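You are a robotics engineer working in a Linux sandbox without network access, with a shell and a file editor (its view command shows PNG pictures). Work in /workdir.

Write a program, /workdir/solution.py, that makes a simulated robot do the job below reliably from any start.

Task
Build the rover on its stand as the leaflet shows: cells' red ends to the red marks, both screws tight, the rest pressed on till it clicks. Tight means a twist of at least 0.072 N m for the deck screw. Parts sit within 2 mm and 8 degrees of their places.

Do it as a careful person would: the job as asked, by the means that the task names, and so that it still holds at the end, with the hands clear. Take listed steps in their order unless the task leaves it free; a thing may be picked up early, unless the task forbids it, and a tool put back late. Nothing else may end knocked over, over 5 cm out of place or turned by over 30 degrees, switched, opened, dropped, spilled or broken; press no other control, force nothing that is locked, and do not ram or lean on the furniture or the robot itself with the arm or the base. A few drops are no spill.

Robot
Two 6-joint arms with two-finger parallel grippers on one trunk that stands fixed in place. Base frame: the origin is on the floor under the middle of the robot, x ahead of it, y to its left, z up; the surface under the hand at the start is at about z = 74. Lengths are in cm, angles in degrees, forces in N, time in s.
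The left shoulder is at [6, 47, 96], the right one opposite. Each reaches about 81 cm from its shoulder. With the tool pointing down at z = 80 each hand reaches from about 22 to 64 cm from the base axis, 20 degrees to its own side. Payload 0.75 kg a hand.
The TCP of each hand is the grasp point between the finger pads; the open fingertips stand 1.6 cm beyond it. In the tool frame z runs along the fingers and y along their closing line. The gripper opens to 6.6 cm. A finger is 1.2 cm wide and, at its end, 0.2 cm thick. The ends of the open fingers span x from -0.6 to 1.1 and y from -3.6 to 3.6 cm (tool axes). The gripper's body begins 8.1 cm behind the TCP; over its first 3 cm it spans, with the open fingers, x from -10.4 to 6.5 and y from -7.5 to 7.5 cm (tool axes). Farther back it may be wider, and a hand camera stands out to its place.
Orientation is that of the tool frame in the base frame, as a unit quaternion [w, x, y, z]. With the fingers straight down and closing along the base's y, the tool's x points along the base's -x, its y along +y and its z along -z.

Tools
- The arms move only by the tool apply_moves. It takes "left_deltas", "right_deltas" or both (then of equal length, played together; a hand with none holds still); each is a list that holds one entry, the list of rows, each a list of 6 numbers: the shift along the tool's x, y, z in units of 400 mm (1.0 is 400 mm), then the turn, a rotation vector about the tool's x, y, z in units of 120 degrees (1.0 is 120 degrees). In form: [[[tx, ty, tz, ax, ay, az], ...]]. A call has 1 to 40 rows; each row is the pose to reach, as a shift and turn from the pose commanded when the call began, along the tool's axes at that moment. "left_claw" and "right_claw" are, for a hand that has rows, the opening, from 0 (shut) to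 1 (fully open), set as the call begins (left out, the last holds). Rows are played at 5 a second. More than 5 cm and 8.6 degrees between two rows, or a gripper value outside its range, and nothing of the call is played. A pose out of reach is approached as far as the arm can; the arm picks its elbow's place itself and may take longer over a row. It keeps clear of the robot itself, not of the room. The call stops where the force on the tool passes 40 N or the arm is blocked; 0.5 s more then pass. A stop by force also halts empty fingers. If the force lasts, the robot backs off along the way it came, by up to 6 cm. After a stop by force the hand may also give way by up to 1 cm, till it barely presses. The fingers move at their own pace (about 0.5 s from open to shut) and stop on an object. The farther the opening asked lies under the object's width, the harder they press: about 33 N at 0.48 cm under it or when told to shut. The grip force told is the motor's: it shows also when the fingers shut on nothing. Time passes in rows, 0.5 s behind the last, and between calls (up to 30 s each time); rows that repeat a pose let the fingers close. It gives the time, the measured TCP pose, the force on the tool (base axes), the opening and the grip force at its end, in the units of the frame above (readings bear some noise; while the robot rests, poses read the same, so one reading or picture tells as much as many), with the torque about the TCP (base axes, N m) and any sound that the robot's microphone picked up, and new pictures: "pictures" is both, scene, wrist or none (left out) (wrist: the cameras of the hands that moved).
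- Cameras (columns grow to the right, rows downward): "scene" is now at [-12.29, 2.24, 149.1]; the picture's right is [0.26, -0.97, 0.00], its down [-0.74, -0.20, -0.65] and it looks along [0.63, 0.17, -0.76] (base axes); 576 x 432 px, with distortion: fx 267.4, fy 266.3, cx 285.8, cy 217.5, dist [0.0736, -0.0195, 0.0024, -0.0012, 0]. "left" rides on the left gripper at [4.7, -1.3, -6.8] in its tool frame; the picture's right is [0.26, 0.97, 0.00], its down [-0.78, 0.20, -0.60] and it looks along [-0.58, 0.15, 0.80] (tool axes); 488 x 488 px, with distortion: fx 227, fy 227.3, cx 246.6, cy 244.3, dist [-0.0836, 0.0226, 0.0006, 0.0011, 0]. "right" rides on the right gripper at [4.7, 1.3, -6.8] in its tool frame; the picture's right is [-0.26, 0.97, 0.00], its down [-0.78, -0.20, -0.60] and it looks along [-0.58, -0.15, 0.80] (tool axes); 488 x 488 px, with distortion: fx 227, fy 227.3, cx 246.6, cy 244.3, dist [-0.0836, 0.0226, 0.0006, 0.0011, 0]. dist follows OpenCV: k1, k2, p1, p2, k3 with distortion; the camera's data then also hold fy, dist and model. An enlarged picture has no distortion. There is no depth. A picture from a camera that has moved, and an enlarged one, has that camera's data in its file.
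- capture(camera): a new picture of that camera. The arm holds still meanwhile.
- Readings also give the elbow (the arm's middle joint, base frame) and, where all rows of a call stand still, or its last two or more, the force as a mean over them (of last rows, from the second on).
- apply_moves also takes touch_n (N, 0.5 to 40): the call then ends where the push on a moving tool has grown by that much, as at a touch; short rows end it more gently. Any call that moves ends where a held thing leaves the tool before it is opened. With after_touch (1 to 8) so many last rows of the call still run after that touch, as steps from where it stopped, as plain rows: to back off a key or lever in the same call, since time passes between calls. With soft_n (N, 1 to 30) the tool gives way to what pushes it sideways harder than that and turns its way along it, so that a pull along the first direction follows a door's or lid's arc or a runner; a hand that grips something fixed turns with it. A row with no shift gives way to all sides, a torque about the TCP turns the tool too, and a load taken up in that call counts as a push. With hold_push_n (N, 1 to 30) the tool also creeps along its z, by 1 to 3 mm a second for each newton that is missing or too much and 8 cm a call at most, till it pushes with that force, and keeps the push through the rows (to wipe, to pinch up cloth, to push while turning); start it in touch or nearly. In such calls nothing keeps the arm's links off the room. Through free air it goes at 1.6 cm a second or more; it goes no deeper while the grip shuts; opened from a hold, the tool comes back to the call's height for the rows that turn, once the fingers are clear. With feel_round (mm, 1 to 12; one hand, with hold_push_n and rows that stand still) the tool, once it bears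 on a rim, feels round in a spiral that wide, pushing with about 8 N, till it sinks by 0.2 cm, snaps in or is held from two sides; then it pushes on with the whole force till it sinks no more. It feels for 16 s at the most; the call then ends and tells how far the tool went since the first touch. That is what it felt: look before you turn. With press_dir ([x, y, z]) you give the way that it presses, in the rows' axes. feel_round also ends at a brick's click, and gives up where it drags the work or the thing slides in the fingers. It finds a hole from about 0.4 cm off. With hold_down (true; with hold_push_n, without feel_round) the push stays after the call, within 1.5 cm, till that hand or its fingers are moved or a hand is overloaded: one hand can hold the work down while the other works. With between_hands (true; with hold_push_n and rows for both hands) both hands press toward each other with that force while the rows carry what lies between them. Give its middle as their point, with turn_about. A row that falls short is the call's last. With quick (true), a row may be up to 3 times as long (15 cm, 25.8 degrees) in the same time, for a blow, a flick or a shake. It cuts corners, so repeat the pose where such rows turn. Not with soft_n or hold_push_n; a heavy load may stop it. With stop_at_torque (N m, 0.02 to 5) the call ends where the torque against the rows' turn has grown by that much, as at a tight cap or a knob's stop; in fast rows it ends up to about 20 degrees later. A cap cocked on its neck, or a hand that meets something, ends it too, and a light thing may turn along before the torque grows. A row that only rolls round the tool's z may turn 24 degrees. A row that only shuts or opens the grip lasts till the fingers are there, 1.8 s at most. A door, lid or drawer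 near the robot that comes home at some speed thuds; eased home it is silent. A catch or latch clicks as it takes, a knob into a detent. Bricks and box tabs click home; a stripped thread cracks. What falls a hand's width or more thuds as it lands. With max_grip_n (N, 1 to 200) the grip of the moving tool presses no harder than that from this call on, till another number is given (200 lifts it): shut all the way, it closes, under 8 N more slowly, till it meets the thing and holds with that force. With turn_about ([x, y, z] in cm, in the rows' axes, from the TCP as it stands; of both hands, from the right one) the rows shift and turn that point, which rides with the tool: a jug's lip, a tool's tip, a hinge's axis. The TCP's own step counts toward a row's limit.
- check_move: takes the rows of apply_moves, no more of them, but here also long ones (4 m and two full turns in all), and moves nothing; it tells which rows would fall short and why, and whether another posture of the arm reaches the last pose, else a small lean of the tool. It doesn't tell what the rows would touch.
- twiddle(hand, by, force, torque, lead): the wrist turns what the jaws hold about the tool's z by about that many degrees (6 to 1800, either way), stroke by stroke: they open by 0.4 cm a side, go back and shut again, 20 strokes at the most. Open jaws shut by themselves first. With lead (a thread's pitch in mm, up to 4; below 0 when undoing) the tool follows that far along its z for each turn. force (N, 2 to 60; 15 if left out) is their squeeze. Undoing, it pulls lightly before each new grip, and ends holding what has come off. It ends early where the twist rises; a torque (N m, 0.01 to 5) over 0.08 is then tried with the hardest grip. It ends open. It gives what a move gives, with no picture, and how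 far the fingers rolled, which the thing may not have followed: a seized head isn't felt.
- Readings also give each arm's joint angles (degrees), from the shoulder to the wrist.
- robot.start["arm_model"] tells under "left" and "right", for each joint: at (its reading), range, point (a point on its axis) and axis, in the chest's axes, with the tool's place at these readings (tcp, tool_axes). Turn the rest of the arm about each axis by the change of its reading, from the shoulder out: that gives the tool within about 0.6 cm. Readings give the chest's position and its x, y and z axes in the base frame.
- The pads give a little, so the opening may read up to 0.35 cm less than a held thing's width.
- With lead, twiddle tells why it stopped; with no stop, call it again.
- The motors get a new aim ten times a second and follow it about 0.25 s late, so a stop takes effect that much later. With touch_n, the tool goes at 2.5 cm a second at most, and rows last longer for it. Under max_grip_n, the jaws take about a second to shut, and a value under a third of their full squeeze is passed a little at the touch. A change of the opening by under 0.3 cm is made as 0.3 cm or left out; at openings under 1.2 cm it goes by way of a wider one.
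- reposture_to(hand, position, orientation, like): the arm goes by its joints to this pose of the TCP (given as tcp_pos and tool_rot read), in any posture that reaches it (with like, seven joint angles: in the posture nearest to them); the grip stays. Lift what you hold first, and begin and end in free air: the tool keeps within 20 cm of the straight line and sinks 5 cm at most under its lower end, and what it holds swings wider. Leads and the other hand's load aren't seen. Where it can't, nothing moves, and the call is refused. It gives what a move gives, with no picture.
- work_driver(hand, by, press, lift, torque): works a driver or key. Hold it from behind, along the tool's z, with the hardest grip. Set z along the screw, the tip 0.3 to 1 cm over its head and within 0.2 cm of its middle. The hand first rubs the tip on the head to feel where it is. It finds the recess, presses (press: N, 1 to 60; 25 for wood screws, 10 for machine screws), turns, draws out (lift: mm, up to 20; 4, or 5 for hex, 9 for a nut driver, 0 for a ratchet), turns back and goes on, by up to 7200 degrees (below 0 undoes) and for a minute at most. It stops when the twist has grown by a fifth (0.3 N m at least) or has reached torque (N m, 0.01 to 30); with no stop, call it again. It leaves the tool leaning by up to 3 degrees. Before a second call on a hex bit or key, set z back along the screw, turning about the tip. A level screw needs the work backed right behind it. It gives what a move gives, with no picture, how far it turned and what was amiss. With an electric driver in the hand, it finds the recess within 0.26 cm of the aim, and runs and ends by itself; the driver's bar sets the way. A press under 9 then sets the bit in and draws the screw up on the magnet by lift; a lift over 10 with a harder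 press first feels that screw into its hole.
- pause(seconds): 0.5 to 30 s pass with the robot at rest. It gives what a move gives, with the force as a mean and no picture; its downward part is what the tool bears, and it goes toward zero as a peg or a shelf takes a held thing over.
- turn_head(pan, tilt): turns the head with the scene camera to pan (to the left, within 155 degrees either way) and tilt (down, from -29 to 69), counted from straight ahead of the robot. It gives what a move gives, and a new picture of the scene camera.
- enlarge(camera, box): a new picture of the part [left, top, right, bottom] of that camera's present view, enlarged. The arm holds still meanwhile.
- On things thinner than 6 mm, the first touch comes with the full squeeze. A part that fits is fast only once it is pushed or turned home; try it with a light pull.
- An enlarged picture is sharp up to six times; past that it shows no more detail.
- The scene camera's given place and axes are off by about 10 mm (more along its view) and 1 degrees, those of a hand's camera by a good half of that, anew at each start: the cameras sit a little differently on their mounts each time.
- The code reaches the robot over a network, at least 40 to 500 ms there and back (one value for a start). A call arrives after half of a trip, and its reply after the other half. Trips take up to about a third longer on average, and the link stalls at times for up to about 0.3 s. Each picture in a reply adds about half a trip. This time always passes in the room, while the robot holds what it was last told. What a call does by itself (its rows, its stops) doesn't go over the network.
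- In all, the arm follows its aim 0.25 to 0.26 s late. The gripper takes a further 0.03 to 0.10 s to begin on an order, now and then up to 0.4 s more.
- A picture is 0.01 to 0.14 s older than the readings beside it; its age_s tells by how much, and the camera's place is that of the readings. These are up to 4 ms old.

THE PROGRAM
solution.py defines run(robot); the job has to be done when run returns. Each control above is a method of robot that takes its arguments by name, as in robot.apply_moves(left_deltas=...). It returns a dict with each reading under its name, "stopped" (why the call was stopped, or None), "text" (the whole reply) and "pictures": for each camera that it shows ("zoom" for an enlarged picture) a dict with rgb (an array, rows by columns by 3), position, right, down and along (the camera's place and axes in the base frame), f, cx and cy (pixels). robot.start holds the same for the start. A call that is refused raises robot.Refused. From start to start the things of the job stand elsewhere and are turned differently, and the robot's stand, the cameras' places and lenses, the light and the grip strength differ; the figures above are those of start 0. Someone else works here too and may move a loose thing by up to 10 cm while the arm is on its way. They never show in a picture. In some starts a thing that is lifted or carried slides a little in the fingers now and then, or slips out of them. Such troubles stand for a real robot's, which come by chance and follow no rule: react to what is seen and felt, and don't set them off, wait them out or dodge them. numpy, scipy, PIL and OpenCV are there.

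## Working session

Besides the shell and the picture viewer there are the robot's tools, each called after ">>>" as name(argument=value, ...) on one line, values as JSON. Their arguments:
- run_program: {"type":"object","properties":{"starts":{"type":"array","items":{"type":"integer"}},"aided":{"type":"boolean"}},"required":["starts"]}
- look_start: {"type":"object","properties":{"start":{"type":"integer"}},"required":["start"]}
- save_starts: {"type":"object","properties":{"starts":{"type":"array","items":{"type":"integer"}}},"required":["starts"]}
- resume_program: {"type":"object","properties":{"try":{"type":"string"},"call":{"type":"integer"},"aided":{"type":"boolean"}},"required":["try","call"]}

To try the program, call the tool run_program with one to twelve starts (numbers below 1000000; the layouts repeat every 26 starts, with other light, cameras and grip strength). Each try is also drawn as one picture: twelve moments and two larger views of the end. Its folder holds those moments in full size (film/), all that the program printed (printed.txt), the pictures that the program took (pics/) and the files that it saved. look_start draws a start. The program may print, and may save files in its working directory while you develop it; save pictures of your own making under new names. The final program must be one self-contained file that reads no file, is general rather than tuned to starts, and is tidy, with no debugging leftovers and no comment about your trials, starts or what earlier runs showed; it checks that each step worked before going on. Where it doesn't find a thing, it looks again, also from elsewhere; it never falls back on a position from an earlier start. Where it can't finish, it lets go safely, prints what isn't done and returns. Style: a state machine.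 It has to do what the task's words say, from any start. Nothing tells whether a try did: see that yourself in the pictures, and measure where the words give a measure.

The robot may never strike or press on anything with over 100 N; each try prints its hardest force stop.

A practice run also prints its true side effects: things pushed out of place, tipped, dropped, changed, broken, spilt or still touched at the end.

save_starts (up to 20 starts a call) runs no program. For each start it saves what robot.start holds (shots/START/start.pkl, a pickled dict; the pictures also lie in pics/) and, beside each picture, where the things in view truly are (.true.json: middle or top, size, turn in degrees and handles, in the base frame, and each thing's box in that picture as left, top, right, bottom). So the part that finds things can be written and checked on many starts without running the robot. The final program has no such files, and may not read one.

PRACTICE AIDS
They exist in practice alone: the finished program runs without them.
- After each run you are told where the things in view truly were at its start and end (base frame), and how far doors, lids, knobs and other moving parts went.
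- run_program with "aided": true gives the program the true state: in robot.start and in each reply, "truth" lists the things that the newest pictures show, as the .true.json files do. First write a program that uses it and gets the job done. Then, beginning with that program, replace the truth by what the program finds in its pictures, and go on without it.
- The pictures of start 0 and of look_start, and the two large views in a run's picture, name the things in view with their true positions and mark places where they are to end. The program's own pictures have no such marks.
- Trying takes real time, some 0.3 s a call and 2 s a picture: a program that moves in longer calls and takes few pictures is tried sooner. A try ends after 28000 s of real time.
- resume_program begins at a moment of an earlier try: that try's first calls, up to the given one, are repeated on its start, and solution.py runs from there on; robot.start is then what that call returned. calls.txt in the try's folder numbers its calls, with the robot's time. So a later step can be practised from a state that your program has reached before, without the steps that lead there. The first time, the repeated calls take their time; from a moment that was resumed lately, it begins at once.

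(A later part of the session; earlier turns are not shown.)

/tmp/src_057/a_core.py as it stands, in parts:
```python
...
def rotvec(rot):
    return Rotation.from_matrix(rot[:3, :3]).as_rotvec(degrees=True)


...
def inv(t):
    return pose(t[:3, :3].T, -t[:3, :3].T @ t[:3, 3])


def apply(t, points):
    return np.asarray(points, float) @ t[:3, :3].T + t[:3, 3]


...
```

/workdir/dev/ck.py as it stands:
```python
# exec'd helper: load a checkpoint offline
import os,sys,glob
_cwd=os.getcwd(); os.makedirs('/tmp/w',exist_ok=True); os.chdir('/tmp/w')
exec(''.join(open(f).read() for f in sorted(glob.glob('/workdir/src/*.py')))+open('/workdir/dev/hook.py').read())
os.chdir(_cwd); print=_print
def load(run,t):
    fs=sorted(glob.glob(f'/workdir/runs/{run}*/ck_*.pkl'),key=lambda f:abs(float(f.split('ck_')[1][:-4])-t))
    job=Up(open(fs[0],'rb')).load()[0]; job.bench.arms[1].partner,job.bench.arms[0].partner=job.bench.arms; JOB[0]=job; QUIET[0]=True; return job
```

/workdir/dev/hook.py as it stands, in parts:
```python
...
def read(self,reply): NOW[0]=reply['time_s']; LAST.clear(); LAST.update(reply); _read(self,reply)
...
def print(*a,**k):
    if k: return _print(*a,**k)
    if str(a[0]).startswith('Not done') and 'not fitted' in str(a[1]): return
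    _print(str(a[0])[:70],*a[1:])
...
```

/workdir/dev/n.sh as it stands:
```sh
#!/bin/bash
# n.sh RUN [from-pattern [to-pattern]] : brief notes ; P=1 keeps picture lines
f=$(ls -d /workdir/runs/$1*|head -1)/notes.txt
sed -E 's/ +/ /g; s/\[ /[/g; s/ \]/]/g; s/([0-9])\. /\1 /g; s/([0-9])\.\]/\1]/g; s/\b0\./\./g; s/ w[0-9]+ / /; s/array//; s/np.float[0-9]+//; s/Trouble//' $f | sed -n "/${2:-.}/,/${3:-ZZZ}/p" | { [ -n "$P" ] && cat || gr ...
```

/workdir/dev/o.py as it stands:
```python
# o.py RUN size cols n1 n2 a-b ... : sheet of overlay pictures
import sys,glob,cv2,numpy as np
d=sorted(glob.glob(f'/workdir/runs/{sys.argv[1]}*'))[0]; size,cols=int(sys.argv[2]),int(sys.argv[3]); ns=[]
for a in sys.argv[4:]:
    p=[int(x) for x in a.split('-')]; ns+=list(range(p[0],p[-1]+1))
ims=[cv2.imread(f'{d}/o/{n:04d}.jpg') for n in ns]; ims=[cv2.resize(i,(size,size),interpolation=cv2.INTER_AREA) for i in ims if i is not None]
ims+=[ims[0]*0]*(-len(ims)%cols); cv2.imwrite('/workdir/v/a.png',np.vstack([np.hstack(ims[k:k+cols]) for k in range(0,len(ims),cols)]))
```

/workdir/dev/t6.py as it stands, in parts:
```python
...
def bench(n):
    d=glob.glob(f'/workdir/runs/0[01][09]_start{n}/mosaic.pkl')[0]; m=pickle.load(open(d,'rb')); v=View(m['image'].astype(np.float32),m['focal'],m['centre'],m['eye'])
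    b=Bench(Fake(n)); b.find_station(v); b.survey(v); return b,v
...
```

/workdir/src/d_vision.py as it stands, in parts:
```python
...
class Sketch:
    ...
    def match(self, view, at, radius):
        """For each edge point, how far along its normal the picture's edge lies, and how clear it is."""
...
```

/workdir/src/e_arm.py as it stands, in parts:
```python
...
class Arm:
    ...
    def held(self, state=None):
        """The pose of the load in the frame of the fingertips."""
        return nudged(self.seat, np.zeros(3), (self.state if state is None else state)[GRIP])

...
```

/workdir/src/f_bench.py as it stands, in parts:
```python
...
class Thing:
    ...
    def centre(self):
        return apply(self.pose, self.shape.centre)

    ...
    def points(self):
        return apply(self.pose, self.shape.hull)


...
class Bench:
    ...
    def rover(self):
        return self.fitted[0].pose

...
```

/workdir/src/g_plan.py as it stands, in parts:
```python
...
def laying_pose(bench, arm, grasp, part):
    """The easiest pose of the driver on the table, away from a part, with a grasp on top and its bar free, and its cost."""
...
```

```bash
cd /workdir; awk '/^pick t139/{f=1} /^pick t188/{f=0} f' runs/061_start50/notes.txt | cut -c1-150; python3 dev/o.py 061_start50 380 4 45-52
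```

```text
pick t139 w94 motor right cost 13.6 direct False screw tilt 45>45 wNone at [67. -6. 74.]
   #52 screw 0.87 sh1.00 [-0.   -0.05  0.01 -2.   -0.51  0.23] n1 r0.8 0.3s
   #53 screw 0.87 sh1.00 [-0.09 -0.01  0.05 -1.    2.29 -0.67] n1 r0.8 0.3s
  touch 0.11
   #54 screw 0.64 sh0.90 [-0.07 -0.03 -0.03 -1.37  0.89  0.91] n1 r0.5 0.3s
  off [-0.26 -0.14  0.06]
  touch 0.06
   #55 screw 0.62 sh0.84 [-0.09 -0.02  0.02 -0.13 -0.15  5.19] n1 r0.5 0.3s
  off [-0.04  0.11  0.07]
  !! Trouble("the grip on the screw is 0.0 cm wide, which doesn't fit")
recover t181 w107 motor
CK call 110
choose t186 w108 motor
   #56 screw 0.78 sh1.00 [ 1.34  1.49 -0.03 -1.13 -0.23 85.96] n25 r2.5 1.9s
   #57 screw 0.30 sh1.00 [  1.8    1.21  -0.27   0.63   1.16 -13.16] n2 r2.5 0.6s
pick t1397 w908 screw left cost -0.3 direct False screw tilt 0>0 wNone at [28. 29. 75.]
   #255 screw -0.00 sh1.00 [ 0.1  -0.11 -0.04  1.13 -0.24 -2.52] n1 r0.8 0.2s
  !! Trouble('the screw is not where it was')
recover t1403 w910 screw
CK call 677
choose t1404 w911 screw
   #256 screw 0.40 sh1.00 [-2.66  0.15 -0.18 -3.87  2.03 -0.41] n2 r2.5 0.4s
   #257 screw 0.40 sh1.00 [-2.42  0.18  0.44 77.23 14.26 -2.28] n25 r2.5 0.3s
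hunt t1407 w913 screw
   #258 screw 0.67 sh1.00 [ 0.02  0.22  0.55 79.06 14.04 -3.37] n26 r1.0 0.1s
   #259 screw 0.51 sh0.52 [ -0.41  -1.41   0.03  -0.03   0.17 146.35] n26 r1.0 0.1s
   #260 screw 0.36 sh1.00 [  -0.02    0.18    0.45  -14.28 -122.92   99.99] n26 r1.0 0.1s
   #261 screw 0.52 sh0.46 [-0.3   1.25 -0.01  0.13 -0.06  0.46] n26 r1.0 0.1s
   #262 screw 0.52 sh1.00 [-0.21  0.26  0.07 -0.31 -0.32 56.7 ] n26 r1.0 0.1s
   #263 screw 0.50 sh1.00 [-2.18 -0.5  -0.45  0.73 -0.56  0.74] n2 r2.5 0.5s
   #264 screw 0.54 sh1.00 [  -2.25   -0.54    0.33   10.75 -130.01  110.71] n25 r2.5 0.3s
   #265 screw 0.73 sh1.00 [  0.05  -0.01   0.23 -99.36  22.7  -39.32] n700 r0.9 0.7s
   #266 screw 0.68 sh1.00 [  0.09   0.12   0.37  96.17  18.59 -25.01] n700 r0.9 0.7s
   #267 screw 0.58 sh1.00 [  -0.43   -0.01   -0.38    7.16   15.09 -135.35] n700 r0.9 0.7s
   #268 screw 0.48 sh1.00 [-2.37 -0.62 -1.3  -3.94 -5.7   4.46] n1 r2.5 0.3s
   #269 screw 0.55 sh1.00 [-0.86 -1.19 -0.88 -1.34  5.05  6.25] n1 r2.5 0.2s
CK call 687
choose t1420 w924 screw
pick t1420 w925 screw left cost 5.5 direct False screw tilt 31>31 wNone at [19. 30. 74.]
   #270 screw -0.00 sh1.00 [-0.01 -0.02 -0.07  2.8   1.59  1.97] n1 r0.8 0.2s
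  !! Trouble('the screw is not where it was')
recover t1428 w928 screw
CK call 690
choose t1429 w928 screw
   #271 screw -1.00 sh0.00 [0. 0. 0. 0. 0. 0.] n1 r2.5 0.1s
hunt t1431 w933 screw
   #272 screw 0.53 sh0.10 [ 0.38 -0.49  0.06 -0.32 -0.06 -9.76] n26 r1.0 0.1s
   #273 screw 0.56 sh1.00 [ 0.14  0.02  0.39 78.59 15.12 -2.46] n26 r1.0 0.3s
   #274 screw 0.53 sh1.00 [-0.38  0.1  -0.22 -0.09 -0.12 40.18] n26 r1.0 0.3s
   #275 screw -1.00 sh0.00 [0. 0. 0. 0. 0. 0.] n26 r1.0 0.0s
   #276 screw 0.56 sh1.00 [  0.95   0.11  -0.09   1.5   -1.16 -98.21] n26 r1.0 0.1s
   #277 screw 0.31 sh1.00 [   0.92   -0.57   -0.21    0.87    0.36 -169.09] n26 r1.0 0.3s
   #278 screw 0.31 sh1.00 [   0.44    1.22   -0.09    0.01    0.92 -169.11] n26 r1.0 0.3s
   #279 screw 0.28 sh1.00 [   0.03    0.02    0.45   -8.06 -125.17  104.28] n26 r1.0 0.1s
   #280 screw 0.45 sh0.49 [   1.12   -0.78   -0.11   -0.71    1.06 -143.03] n26 r1.0 0.3s
   #281 screw 0.23 sh1.00 [  0.81  -2.51  -0.57   1.25   0.14 176.95] n25 r2.5 1.1s
   #282 screw 0.28 sh1.00 [  1.05  -2.4   -0.29  -2.99 178.43  -0.09] n2 r2.5 0.4s
   #283 screw -1.00 sh0.00 [0. 0. 0. 0. 0. 0.] n2 r2.5 0.1s
   #284 screw 0.25 sh1.00 [  0.17  -2.36   0.24   0.36   0.18 161.54] n25 r2.5 1.0s
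   #285 screw 0.64 sh1.00 [  -0.37    0.12   -0.79 -112.62   79.42  -10.22] n700 r0.9 1.8s
   #286 screw 0.58 sh1.00 [ -1.21   0.09  -0.99 -10.54 -13.91  84.05] n700 r0.9 2.0s
   #287 screw 0.66 sh1.00 [  0.47  -0.09  -0.32 -12.99   4.31 102.86] n700 r0.9 0.7s
   #288 screw 0.18 sh1.00 [-0.36 -2.56  0.06 11.94  8.05  4.11] n1 r2.5 0.2s
   #289 screw -1.00 sh0.00 [0. 0. 0. 0. 0. 0.] n1 r2.5 0.1s
   #290 screw 0.20 sh1.00 [-0.45 -2.31 -0.36  2.2   5.06 -4.72] n1 r2.5 0.2s
   #291 screw 0.56 sh1.00 [   0.11    0.12    0.54   -1.65 -127.06  103.45] n26 r1.0 0.1s
   #292 screw 0.31 sh0.86 [ -0.53  -0.53   0.02   0.05   0.02 -42.17] n26 r1.0 0.1s
   #293 screw 0.61 sh1.00 [-0.01  0.12 -0.02 -0.18 -0.14 60.45] n26 r1.0 0.1s
   #294 screw -1.00 sh0.00 [0. 0. 0. 0. 0. 0.] n26 r1.0 0.0s
   #295 screw 0.36 sh0.88 [ -0.25  -0.36  -0.03   0.21  -0.17 139.72] n26 r1.0 0.1s
   #296 screw -0.00 sh0.89 [  -0.09   -0.28   -0.01    0.24    0.11 -104.6 ] n26 r1.0 0.1s
   #297 screw 0.48 sh1.00 [-2.41 -0.74 -0.21  0.92 -0.9  52.2 ] n25 r2.5 1.0s
   #298 screw 0.60 sh1.00 [  -2.58   -1.03   -0.25  -12.3  -177.33    0.83] n2 r2.5 0.4s
CK call 722
choose t1470 w969 screw
pick t1470 w976 screw left cost 10.4 direct False screw tilt 20>20 w0.9 at [20. 29. 75.]
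   #299 screw -0.00 sh1.00 [ 0.02  0.01  0.04  0.01 -0.03 -0.21] n1 r0.8 0.2s
  !! Trouble('the screw is not where it was')
recover t1486 w981 screw
CK call 725
choose t1487 w981 screw
   #300 screw -1.00 sh0.00 [0. 0. 0. 0. 0. 0.] n2 r2.5 0.1s
   #301 screw 0.18 sh1.00 [   0.91   -2.19   -0.22   -1.37    1.61 -140.23] n25 r2.5 1.1s
hunt t1490 w984 screw
   #302 screw 0.52 sh1.00 [  -0.32    0.07    0.12    1.35   -1.65 -128.99] n26 r1.0 0.3s
   #303 screw 0.26 sh0.24 [  0.81   0.52  -0.07   0.2   -0.03 159.94] n26 r1.0 0.2s
   #304 screw 0.58 sh1.00 [ 0.73 -0.1   0.06  0.15 -0.05 48.03] n26 r1.0 0.1s
   #305 screw 0.59 sh0.23 [  -0.07    0.25    0.     -0.1     0.2  -141.75] n26 r1.0 0.3s
   #306 screw 0.20 sh1.00 [ 0.22 -0.15  0.04  1.69  0.29  3.61] n26 r1.0 0.3s
   #307 screw -1.00 sh0.00 [0. 0. 0. 0. 0. 0.] n26 r1.0 0.0s
   #308 screw 0.45 sh1.00 [ 0.13  0.14  0.4  78.97 17.05  0.91] n26 r1.0 0.3s
   #309 screw 0.18 sh1.00 [ 0.33  1.32 -0.13 -0.85 -0.59 33.63] n26 r1.0 0.3s
   #310 screw 0.15 sh1.00 [  -0.37   -0.41    0.02   -0.01   -0.05 -104.14] n26 r1.0 0.1s
   #311 screw 0.36 sh0.96 [ 0.85 -0.63 -0.08  0.06 -0.04 32.4 ] n26 r1.0 0.3s
   #312 screw 0.22 sh1.00 [   3.21   -1.83    0.15   -2.08    0.61 -154.87] n25 r2.5 1.0s
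   #313 screw 0.26 sh1.00 [  0.72  -2.18  -0.49  16.67 179.09   4.39] n2 r2.5 0.3s
   #314 screw 0.58 sh1.00 [ -0.97   0.11  -0.24  35.94  34.47 -97.21] n700 r0.9 1.4s
   #315 screw 0.62 sh1.00 [   0.77   -0.06    0.13  -26.49    2.04 -102.86] n700 r0.9 0.6s
   #316 screw 0.54 sh1.00 [  0.16   0.1    0.74 -62.35  79.8  -89.37] n700 r0.9 0.6s
   #317 screw 0.21 sh1.00 [-0.67 -2.71 -1.65 -8.85 -3.74 -3.58] n1 r2.5 0.2s
   #318 screw 0.28 sh1.00 [  1.    -2.38  -0.08  -2.48   2.29 -12.7 ] n1 r2.5 0.2s
   #319 screw 0.25 sh1.00 [-0.12 -2.66 -0.22 -3.87  0.65  2.3 ] n1 r2.5 0.4s
   #320 screw 0.58 sh1.00 [   0.16    0.26    0.66   -1.88 -129.53  102.86] n26 r1.0 0.1s
   #321 screw 0.35 sh0.90 [ -0.52  -0.46  -0.02  -0.14   0.   -44.31] n26 r1.0 0.1s
   #322 screw 0.62 sh1.00 [-0.12  0.14 -0.12  0.05  0.02 54.46] n26 r1.0 0.1s
   #323 screw -1.00 sh0.00 [0. 0. 0. 0. 0. 0.] n26 r1.0 0.0s
   #324 screw 0.56 sh1.00 [ 0.85 -0.04 -0.11  0.89  0.72 53.73] n26 r1.0 0.1s
   #325 screw 0.55 sh1.00 [  -0.16   -0.12    0.38    3.08 -126.84  104.57] n26 r1.0 0.1s
   #326 screw 0.45 sh1.00 [ -2.65  -1.56   0.12  -1.52  -0.59 -64.65] n25 r2.5 0.8s
   #327 screw 0.57 sh1.00 [  -2.73   -0.98   -0.58    1.47 -178.62   -0.42] n2 r2.5 0.3s
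CK call 755
choose t1524 w1014 screw
pick t1524 w1021 screw left cost 12.2 direct False screw tilt 20>20 w0.9 at [20. 29. 75.]
   #328 screw -0.00 sh1.00 [ 0.08 -0.04 -0.01 -0.01 -0.2  -0.68] n1 r0.8 0.2s
  !! Trouble('the screw is not where it was')
recover t1539 w1026 screw
CK call 758
choose t1540 w1026 screw
finish t1540 w1026 screw
```

```bash
cd /workdir; python3 dev/o.py 061_start50 500 3 52-57
```

```text
(no output)
```

View /workdir/v/a.png

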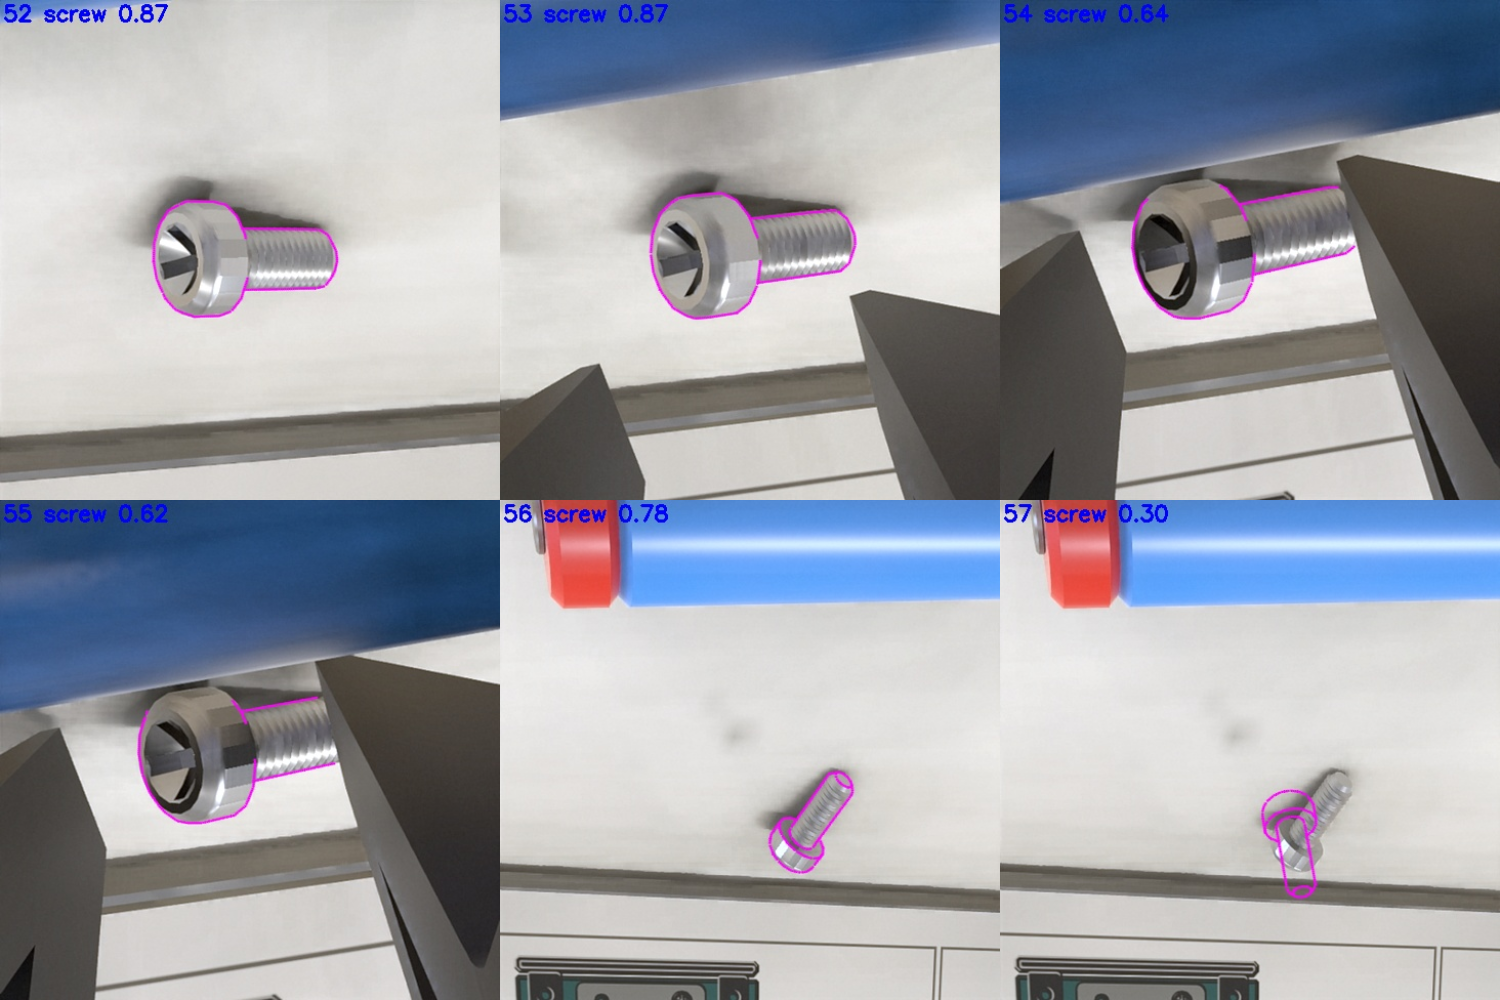

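```bash
cd /workdir; python3 - <<'E'
import json,glob,collections,re,pickle,numpy as np
for k in list(range(26))+[43]:
    d=f'shots/{k}'; seen={}
    st=pickle.load(open(d+'/start.pkl','rb'))
    for f in glob.glob(d+'/**/*.true.json',recursive=True):
        j=json.load(open(f))
        L=j if isinstance(j,list) else j.get('things',j)
        for t in L:
            p=next((v for kk,v in t.items() if re.match('mid|top|cent',kk)),None)
            if p: seen[(t['name'],tuple(round(v) for v in p))]=p
    far=[(n.split()[-1],round(min(np.hypot(p[0]-6,p[1]-s) for s in (47,-47)),1),p[:2]) for (n,_),p in seen.items()]
    print(k,len(seen),[f for f in far if f[1]>66])
E
cat dev/b.sh; for r in runs/05[6-9]* runs/06*; do echo "$r $(grep -c '!!' $r/notes.txt) $(tail -1 $r/notes.txt | cut -c1-60) | $(grep '!!' $r/notes.txt | sed 's/.*Trouble(.//; s/.)$//' | cut -c1-38 | sort | uniq -c | sort -rn | head -3 | tr -s ' \n' ' ')"; done
```

```text
0 16 []
1 16 [('dome', np.float64(69.5), [60.9, -4.4])]
2 16 [('clip', np.float64(71.5), [60.3, 0.5]), ('dome', np.float64(68.9), [72.4, -28.6])]
3 16 [('sensor', np.float64(66.3), [64.9, 16.5]), ('antenna', np.float64(71.8), [61.5, 1.4])]
4 16 [('dome', np.float64(71.7), [61.9, -2.1])]
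5 16 [('bumper', np.float64(68.4), [56.5, 0.8]), ('shield', np.float64(71.9), [64.0, 4.5]), ('antenna', np.float64(68.0), [64.2, 11.9])]
6 16 [('dome', np.float64(66.4), [61.8, -11.0])]
7 16 []
8 16 []
9 16 [('bumper', np.float64(71.8), [62.0, 2.0])]
10 16 [('clip', np.float64(69.7), [59.3, 2.1]), ('dome', np.float64(68.6), [66.6, -14.8])]
11 16 [('cell', np.float64(68.9), [62.4, 7.4])]
12 16 [('bumper', np.float64(68.3), [62.1, 8.0]), ('screw', np.float64(68.8), [63.7, -9.5])]
13 16 [('clip', np.float64(67.5), [69.3, -23.6]), ('dome', np.float64(71.8), [60.6, 0.3])]
14 16 [('clip', np.float64(66.1), [64.7, 16.7]), ('dome', np.float64(72.2), [65.2, 5.7])]
15 16 [('cell', np.float64(72.0), [63.2, -3.3])]
16 16 [('dome', np.float64(67.7), [66.3, -16.2])]
17 16 [('dome', np.float64(66.5), [61.0, 9.6])]
18 16 [('clip', np.float64(68.2), [57.2, -2.0])]
19 16 []
20 16 [('cell', np.float64(71.0), [73.4, 24.6]), ('clip', np.float64(70.6), [58.8, 0.2]), ('dome', np.float64(69.8), [61.0, -4.1])]
21 16 [('clip', np.float64(68.3), [62.5, -8.6]), ('bumper', np.float64(72.6), [76.2, 28.4]), ('sensor', np.float64(66.2), [60.2, 9.0])]
22 16 [('wheel', np.float64(66.3), [53.1, -0.3])]
23 16 []
24 16 [('cell', np.float64(68.2), [62.0, -8.1]), ('clip', np.float64(67.6), [65.4, 14.7]), ('screw', np.float64(72.5), [66.8, -7.5])]
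25 16 [('clip', np.float64(70.6), [61.9, 3.8]), ('controller', np.float64(70.8), [72.1, 21.6]), ('sensor', np.float64(71.2), [75.7, 32.3])]
43 16 [('dome', np.float64(66.5), [61.0, 9.6])]
#!/bin/bash
# b.sh RUN [from [to]] : very brief notes
/workdir/dev/n.sh "$@" | sed -E 's/ R (aim|[0-9.]+)( \[[^]]*\])?: m / /g; s/ #[0-9]+//g' | cut -c1-${W:-600}
runs/056_start14 0 choose t0 w0 bumper | 
runs/057_start17 10 finish t1562 w999 screw |  5 the grip on the screw is 0.0 cm wide, 3 there is no way to bring the screw to 2 the screw is not where it was 
runs/057_start18 10    #393 built 0.75 sh1.00 [ 0.05 -0.05 -0.    0.4   0.13  0. |  9 the right arm was stopped: stopped in 1 the cell is not where it was 
runs/057_start19 0    #337 built 0.73 sh1.00 [ 0.01 -0.11  0.01  0.29  0.07 -0. | 
runs/057_start20 14 finish t2387 w1293 clip |  6 the clip is nowhere to be seen 5 the clip is not where it was 1 the screw is not where it was 
runs/058_start18 0  | 
runs/059_start18 0  R 16: m [ -8  -7 -13] 0.4 F [ 0  2 20] g 3.69 31.4 snap #44 | 
runs/060_start21 13 finish t3104 w2109 red dome |  5 there is no way to bring the red dome 3 the red dome is nowhere to be seen 2 the left arm was stopped: stopped in r 
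runs/060_start22 12    #529 built 0.71 sh0.97 [ 0.07 -0.14  0.03 -0.1  -0.02 -1. |  4 the rover can't be made out 3 the screw is not where it was 1 the screw is not in its place 
runs/060_start23 2    #348 built 0.75 sh1.00 [ 0.03 -0.15 -0.02  0.35  0.09 -0. |  1 the left arm was stopped: stopped in r 1 the grip on the cell is 0.0 cm wide, w 
runs/060_start24 10 choose t1508 w1006 cell |  5 there is no way to bring the cell to i 2 the cell is nowhere to be seen 1 the screw is not where it was 
runs/061_start25 3    #356 built 0.71 sh0.99 [ 0.03 -0.13 -0.03  0.14  0.23 -0. |  1 the grip on the sonar is 4.69 cm wide, 1 the deck is not where it was 1 something blocks the right arm 
runs/061_start43 18 finish t2221 w1302 screw |  10 something blocks the right arm 6 something blocks the left arm 1 the motor is not where it was 
runs/061_start47 10 finish t1494 w934 screw |  5 the hand can't get at the screw 5 something blocks the right arm 
runs/061_start50 11 finish t1540 w1026 screw |  7 the screw is not where it was 2 the grip on the screw is 0.0 cm wide, 1 there is no way to bring the screw to 
```

```bash
cd /workdir; sed -n 95,178p src/a_core.py; python3 - <<'E'
import pickle
st=pickle.load(open('/workdir/shots/0/start.pkl','rb'))
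for j in st['arm_model']['right']['joints'] if 'joints' in st['arm_model']['right'] else [st['arm_model']['right']]: print(j)
print([l for l in st['text'].split('\n') if 'allow' in l])
E
```

```text
# ---------------------------------------------------------------- kinematics

SHOULDER = {"left": np.array([6.0, 47.0, 96.0]), "right": np.array([6.0, -47.0, 96.0])}
MIRROR = {"left": np.array([-1.0, 1, 1, -1, 1, -1]), "right": np.ones(6)}
UPPER_ARM, FOREARM, HAND_LENGTH = np.array([5.955, 0, 30.0]), 30.0, 19.97
JOINT_LOW = np.array([-170.0, -100, 16, -165, 9, -170])
JOINT_HIGH = np.array([170.0, 69.5, 172, 165, 123, 170])


def axis_turns(axis, degrees):
    """Rotation matrices about y (axis 1) or z (axis 2) for an array of angles."""
    c, s = np.cos(np.radians(degrees)), np.sin(np.radians(degrees))
    i, j = (axis + 1) % 3, (axis + 2) % 3
    out = np.zeros(c.shape + (3, 3))
    out[..., axis, axis] = 1
    out[..., i, i] = out[..., j, j] = c
    out[..., j, i], out[..., i, j] = s, -s
    return out


def links(hand, joints):
    """Elbow, wrist, the forearm's axes and the tool's pose for joint angles (..., 6)."""
    q = np.asarray(joints, float) * MIRROR[hand]
    upper = axis_turns(2, q[..., 0]) @ axis_turns(1, q[..., 1])
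    elbow = SHOULDER[hand] + upper @ UPPER_ARM
    fore = upper @ axis_turns(1, q[..., 2]) @ axis_turns(2, q[..., 3])
    wrist = elbow + fore[..., 2] * FOREARM
    tool = np.zeros(q.shape[:-1] + (4, 4))
    tool[..., :3, :3] = fore @ axis_turns(1, q[..., 4]) @ axis_turns(2, q[..., 5])
    tool[..., :3, 3] = wrist + tool[..., :3, 2] * HAND_LENGTH
    tool[..., 3, 3] = 1
    return elbow, wrist, fore, tool


def forward(hand, joints):
    return links(hand, joints)[3]


def inverse(hand, tool):
    """Joint angles (..., 6) for tool poses; NaN where the arm is too short."""
    rot = tool[..., :3, :3]
    w = tool[..., :3, 3] - rot[..., 2] * HAND_LENGTH - SHOULDER[hand]
    radius, upper = np.hypot(w[..., 0], w[..., 1]), norm(UPPER_ARM)
    cos = (radius ** 2 + w[..., 2] ** 2 - upper ** 2 - FOREARM ** 2) / (2 * upper * FOREARM)
    bend = np.arccos(np.where(abs(cos) <= 1, cos, np.nan))
    lean = np.arctan2(radius, w[..., 2]) - np.arctan2(FOREARM * np.sin(bend), upper + FOREARM * np.cos(bend))
    waist, kink = np.arctan2(w[..., 1], w[..., 0]), np.arctan2(UPPER_ARM[0], UPPER_ARM[2])
    fore = axis_turns(2, np.degrees(waist)) @ axis_turns(1, np.degrees(lean + bend))
    m = np.swapaxes(fore, -1, -2) @ rot
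    q = [waist, lean - kink, bend + kink, np.arctan2(m[..., 1, 2], m[..., 0, 2]),
         np.arccos(np.clip(m[..., 2, 2], -1, 1)), np.arctan2(m[..., 2, 1], -m[..., 2, 0])]
    return np.degrees(np.stack(q, -1)) * MIRROR[hand]


def joint_margin(joints):
    """Degrees to the nearest joint limit; negative outside the limits or out of reach."""
    return np.nan_to_num(np.minimum(joints - JOINT_LOW, JOINT_HIGH - joints), nan=-99.0).min(-1)


def joint_torques(hand, joints, point, force):
    """The torques (N m) with which the joints give a force (N) at a point of the tool's frame."""
    elbow, wrist, fore, tool = links(hand, joints)
    waist = np.radians(joints[..., 0] * MIRROR[hand][0])
    across = np.stack([-np.sin(waist), np.cos(waist), 0 * waist], -1)
    at = tool[..., :3, :3] @ point + tool[..., :3, 3]
    axes = (EZ, across, across, fore[..., 2], fore[..., 1], tool[..., :3, 2])
    pivots = (SHOULDER[hand], SHOULDER[hand], elbow, wrist, wrist, wrist)
    return np.stack([(a * np.cross(at - p, force)).sum(-1) for a, p in zip(axes, pivots)], -1) * MIRROR[hand] / 100


def rates(function, values, point, indices=None):
    """How a pose, seen at one of its points, steps with each of the values that it depends on."""
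    now, out = function(values), np.zeros((6, len(values)))
    for k in range(len(values)) if indices is None else indices:
        out[:, k] = step_to(now, function(values + 0.01 * (np.arange(len(values)) == k)), point) / 0.01
    return out


def path_lengths(poses, shift_unit, turn_unit):
    """The lengths of the steps between poses, counted in the larger of their shifts and turns."""
    shifts = np.linalg.norm(np.diff(poses[:, :3, 3], axis=0), axis=1)
    cos = (np.einsum("nij,nij->n", poses[1:, :3, :3], poses[:-1, :3, :3]) - 1) / 2
    return np.maximum(shifts / shift_unit, np.degrees(np.arccos(np.clip(cos, -1, 1))) / turn_unit)
{'at': [61.62, 23.9, 0.0, 63.6, 0.04, 93.24, 61.51], 'range': [[-175.0, 175.0], [-104.0, 70.0], [0.0, 0.0], [2.0, 178.0], [-175.0, 175.0], [-105.0, 126.0], [-175.0, 175.0]], 'point': [[6.0, -47.0, -4.81], [6.0, -47.0, 0.0], [6.0, -47.0, 0.0], [14.36, -31.52, 25.02], [23.86, -13.94, 25.89], [28.61, -5.15, 26.33], [28.54, -5.26, 15.85]], 'axis': [[0.0, 0.0, 1.0], [-0.8798, 0.4753, 0.0], [0.0, 0.0, 0.0], [-0.8798, 0.4753, 0.0], [0.4748, 0.879, 0.0437], [-0.8798, 0.4753, 0.0007], [-0.0067, -0.0109, -0.9999]], 'slides': [False, False, False, False, False, False, False], 'tcp': [28.48, -5.37, 6.36], 'tool_axes': [[-1.0, -0.0012, 0.0059], [-0.0013, 0.9999, -0.0109], [-0.0059, -0.0109, -0.9999]]}
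[]
```

```bash
cd /workdir; cat dev/t53.py | head -40; python3 - <<'E'
exec(open('/workdir/dev/ck.py').read())
job=load('061_start43',184.7); b=job.bench
print([(p.kind,p.centre.round(1).tolist(),rotvec(p.pose).round()) for p in b.loose if p.kind in('deck','wheel','cell')])
print([(f.points.min(0).round(1).tolist(),f.points.max(0).round(1).tolist()) for f in b.fixtures if f.kind=='lump'])
job=load('061_start43',1677.2); b=job.bench; arm=job.arm
goal,cost=laying_pose(b,arm,inv(arm.held()),job.hidden); print(goal.round(2),apply(goal,np.array([[0,0,0],[0,0,8],[0,0,22.]])))
E
```

```text
exec(open('/workdir/dev/ck.py').read())
import json
class Fake:
    "replays the enlarged pictures of a run"
    def __init__(s,d): s.fs=sorted(glob.glob(d+'/pics/*_zoom.png'))[:13]
    def enlarge(s,camera,box):
        f=s.fs.pop(0); j=json.load(open(f[:-3]+'json')); j['rgb']=cv2.imread(f)[...,::-1].copy(); return {'pictures':{'zoom':j}}
def overview_of(k):
    ds=[d for d in sorted(glob.glob(f'/workdir/runs/*_start{k}')) if len(glob.glob(d+'/pics/*_zoom.png'))>60 and os.path.exists(d+'/o/0001.pkl') and min([float(f.split('ck_')[1][:-4]) for f in glob.glob(d+'/ck_*')]+[999])<250]
    for d in ds[::-1]:
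        try:
            job=load(d.split('/')[-1]+'/../'+d.split('/')[-1],0) if 0 else Up(open(min(glob.glob(d+'/ck_*'),key=lambda f:float(f.split('ck_')[1][:-4])),'rb')).load()[0]
            b=job.bench; b.arms[1].partner,b.arms[0].partner=b.arms; JOB[0]=job; QUIET[0]=True
            b.scene.robot=Fake(d); return job,b.overview(),d
        except Exception as e: print(d,repr(e))
if __name__=='__main__':
    ims=[]
    for k in map(int,sys.argv[1:]):
        job,v,d=overview_of(k); b=job.bench
        g=np.dstack(np.meshgrid(np.arange(75,-75,-.3),np.arange(100,10,-.3))[::-1]); g=np.dstack([g,np.full(g.shape[:2],74.)])
        im=cv2.remap(v.image,np.float32(v.pixels(g)),None,cv2.INTER_LINEAR); im=(np.clip(im/1.15,0,1)*255).astype(np.uint8)[...,::-1].copy()
        im[abs(b.inside(g))<.2]=(255,0,255); cv2.putText(im,str(k),(5,25),0,.9,(0,0,255),2); ims.append(im)
    ims+=[ims[0]*0]*(-len(ims)%3); cv2.imwrite('/workdir/v/a.png',np.vstack([np.hstack(ims[k:k+3]) for k in range(0,len(ims),3)]))
[('deck', [48.1, -8.0, 76.1], array([ -0.,   0., -87.])), ('wheel', [56.4, 0.2, 76.9], array([ -3.,   4., -81.])), ('wheel', [62.8, 24.2, 77.0], array([-4., -3., 83.])), ('cell', [58.8, 49.6, 74.9], array([  7.,  -4., -68.])), ('cell', [42.5, 37.6, 74.9], array([   5.,   -7., -105.]))]
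[([36.3, 33.2, 74.0], [43.5, 43.0, 75.2]), ([41.7, -21.1, 74.0], [45.0, -14.6, 75.2]), ([53.8, -3.1, 74.0], [59.8, 2.8, 75.2]), ([60.5, 21.8, 74.0], [66.0, 27.6, 75.2]), ([39.1, 59.6, 74.0], [63.8, 81.5, 79.0])]
[[ 0.    0.87  0.5  37.  ]
 [ 0.    0.5  -0.87  5.12]
 [-1.    0.    0.   76.1 ]
 [ 0.    0.    0.    1.  ]] [[ 37.     5.12  76.1 ]
 [ 41.    -1.8   76.1 ]
 [ 48.   -13.93  76.1 ]]
```

```bash
cd /workdir; for r in 060_start21 060_start24 057_start20; do echo == $r; grep -v "^   #\|CK call\| R \| P \|^recover\|^choose\|  check\|  hold" runs/$r/notes.txt | grep -B3 -m4 '!!' | cut -c1-150; done; python3 - <<'E'
exec(open('/workdir/dev/ck.py').read())
import glob
for r,kind in(('060_start21','red dome'),('060_start24','cell')):
    last=None
    for t in sorted(float(f.split('ck_')[1][:-4]) for f in glob.glob(f'runs/{r}/ck_*')):
        job=load(r,t); now=[p.centre.round().tolist() for p in job.bench.loose if p.kind==kind]
        if now!=last: print(r,t,now)
        last=now
    b=job.bench; print(b.rover[:3,3],[f.points.min(0).round() for f in b.fixtures if f.kind=='leaflet'])
E
```

```text
== 060_start21
check t877 w565 cell
pick t877 w568 cell left cost 6.1 direct True cell tilt 23>0 w1.85 at [51. 12. 75.]
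   > 373 apply_moves stopped in row 9 (left hand): the held thing left the tool; the commanded pose is now the measured one
  !! Trouble('the left arm was stopped: stopped in row 9 (left hand): the held thing left the tool; the commanded pose is now the measured one')
--
carry t992 w635 bumper
set_down t992 w636 bumper
   > 417 apply_moves stopped in row 6 (left hand): the held thing left the tool; the commanded pose is now the measured one
  !! Trouble('the left arm was stopped: stopped in row 6 (left hand): the held thing left the tool; the commanded pose is now the measured one')
--
  off [-0.06  0.12  0.08]
carry t1316 w849 screw
insert t1330 w860 screw
  !! Trouble("the rover can't be made out")
--
insert t2333 w1612 antenna
   > 1021 apply_moves heard: snap
pick t2394 w1647 red dome left cost 14.6 direct False red dome tilt 23>7 w1.3 at [61. 13. 75.]
  !! Trouble("the grip on the red dome is 0.0 cm wide, which doesn't fit")
== 060_start24
calibrate t11 w28 motor
hunt t151 w104 motor
pick t160 w120 motor right cost 7.2 direct False screw tilt 43>43 wNone at [67. -9. 75.]
  !! Trouble('the screw is not where it was')
--
check t808 w525 cell
pick t808 w530 cell right cost 10.7 direct True cell tilt 25>18 w1.85 at [62. -9. 75.]
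   > 348 apply_moves stopped in row 2 (right hand): the held thing left the tool; the commanded pose is now the measured one
  !! Trouble('the right arm was stopped: stopped in row 2 (right hand): the held thing left the tool; the commanded pose is now the measured one')
hunt t842 w544 cell
  !! Trouble('there is no way to bring the cell to its place')
hunt t856 w556 cell
  !! Trouble('the cell is nowhere to be seen')
== 057_start20
  touch -0.0
  off [ 0.03 -0.02  0.16]
   > 103 apply_moves stopped in row 2 (left hand): the force on the tool passed its limit at 40 N (the readings are from after the stop); the commande
  !! Trouble('the left arm was stopped: stopped in row 2 (left hand): the force on the tool passed its limit at 40 N (the readings are from after the 
--
   > 125 apply_moves heard: thud, thud, thud, thud
hunt t271 w154 motor
pick t452 w248 motor right cost 8.9 direct False clip tilt 32>32 wNone at [59. -3. 75.]
  !! Trouble('the clip is not where it was')
hunt t480 w257 motor
pick t679 w366 motor right cost 4.9 direct False screw tilt 26>26 wNone at [ 60. -10.  74.]
  !! Trouble('the screw is not where it was')
--
  off [-0.27 -0.11  0.04]
  touch 0.01
  off [-0.04 -0.08  0.07]
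  !! Trouble("the grip on the screw is 0.0 cm wide, which doesn't fit")
060_start21 155.9 [[61.0, 13.0, 75.0]]
060_start21 2462.3 [[58.0, 5.0, 75.0]]
060_start21 2486.1 []
060_start21 2492.6 [[59.0, 4.0, 72.0]]
060_start21 2495.9 []
060_start21 2570.4 [[68.0, -15.0, 80.0]]
060_start21 2597.3 []
060_start21 2892.8 [[58.0, 5.0, 75.0]]
060_start21 2913.8 []
060_start21 2917.8 [[58.0, 5.0, 75.0]]
060_start21 2937.7 []
060_start21 2944.2 [[58.0, 4.0, 73.0]]
060_start21 2947.5 []
[47.05  3.64 76.8 ] [array([ 66., -21.,  74.])]
060_start24 150.6 [[34.0, 27.0, 75.0], [62.0, -9.0, 75.0]]
060_start24 808.5 [[62.0, -9.0, 75.0]]
060_start24 848.3 [[69.0, -8.0, 75.0]]
060_start24 856.0 []
060_start24 1095.5 [[69.0, -8.0, 75.0]]
060_start24 1102.5 []
060_start24 1106.8 [[68.0, -8.0, 75.0]]
060_start24 1114.3 []
060_start24 1348.2 [[68.0, -8.0, 75.0]]
060_start24 1355.2 []
060_start24 1359.4 [[68.0, -8.0, 75.0]]
060_start24 1366.4 []
060_start24 1462.6 [[57.0, 29.0, 76.0]]
060_start24 1508.2 [[56.0, 29.0, 78.0]]
[47.55 -6.9  76.8 ] [array([ 69., -17.,  75.])]
```

```bash
cd /workdir; cat dev/t64.py; grep -A9 "^pick.* screw tilt" runs/0[45]*/notes.txt runs/06*/notes.txt | grep -v "   #\|touch\|off \[\|^--" | awk '/pick t.* screw tilt/{if(l)print l; l=$0; sub(/runs\//,"",l); sub(/\/notes.txt.pick/,"",l); n=0; next} n<1&&l{x=$0; sub(/.*notes.txt./,"",x); l=l" => "substr(x,1,50); n++} END{print l}' | grep "wNone\|w1.68" | cut -c1-190
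```

```text
import re,glob,sys,collections
kind=sys.argv[1]
for f in sorted(glob.glob('/workdir/runs/0[4-9]*/notes.txt')):
    if f<'/workdir/runs/047': continue
    L=[l.rstrip() for l in open(f) if not l.startswith('   #')]
    out=[]
    for i,l in enumerate(L):
        m=re.match(r'pick t\d+ w\d+ (.*) (left|right) cost (\S+) direct (\w+) (.*) tilt (\d+)>(\d+) w(\S+)',l)
        if m and m[5]==kind and m[4]=='True':
            ev=''
            for k in L[i+1:]:
                if k.startswith(('pick t','take_driver','choose')): break
                if k.startswith('watch'): ev+='w'
                if ' R aim' in k: ev+='a'
                if '!!' in k: ev+='!'+re.sub(r'.*Trouble\(.','',k)[4:22]+'|'
            out.append(f'{m[2][0]}{m[3]} {m[6]}>{m[7]} {ev}')
    if out: print(f.split('/')[3][:3],f.split('/')[3][9:],' ; '.join(out))
041_start2 t188 w135 motor right cost 0.9 direct False screw tilt 13>13 wNone at [ 57. -14.  74.] => set_down t218 w143 motor
041_start2 t2197 w1260 screw left cost 1.0 direct True screw tilt 20>20 w0.9 at [31.  0. 75.] => carry t2226 w1268 screw
047_start4 t1405 w804 screw right cost 5.8 direct False screw tilt 34>34 wNone at [66. -9. 74.] =>    > 607 apply_moves the right forearm leant on so
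047_start7 t219 w122 motor right cost 2.1 direct False screw tilt 31>31 wNone at [ 59. -13.  74.] => set_down t259 w136 motor
048_start11 t2122 w1098 screw left cost 1.3 direct False screw tilt 23>23 wNone at [54.  5. 80.] =>   !! Trouble("the left arm can't reach")
048_start11 t2147 w1117 screw left cost 1.5 direct False screw tilt 21>21 wNone at [53.  4. 80.] => set_down t2189 w1129 screw
057_start20 t679 w366 motor right cost 4.9 direct False screw tilt 26>26 wNone at [ 60. -10.  74.] =>   !! Trouble('the screw is not where it was')
057_start20 t703 w385 motor right cost 13.5 direct False screw tilt 40>40 wNone at [63. -6. 74.] =>   !! Trouble("the grip on the screw is 0.0 cm wide
060_start24 t160 w120 motor right cost 7.2 direct False screw tilt 43>43 wNone at [67. -9. 75.] =>   !! Trouble('the screw is not where it was')
060_start24 t229 w166 motor right cost 10.8 direct False screw tilt 44>44 wNone at [67. -8. 74.] => set_down t262 w178 motor
061_start50 t139 w94 motor right cost 13.6 direct False screw tilt 45>45 wNone at [67. -6. 74.] =>   !! Trouble("the grip on the screw is 0.0 cm wide
061_start50 t1397 w908 screw left cost -0.3 direct False screw tilt 0>0 wNone at [28. 29. 75.] =>   !! Trouble('the screw is not where it was')
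061_start50 t1420 w925 screw left cost 5.5 direct False screw tilt 31>31 wNone at [19. 30. 74.] =>   !! Trouble('the screw is not where it was')
```

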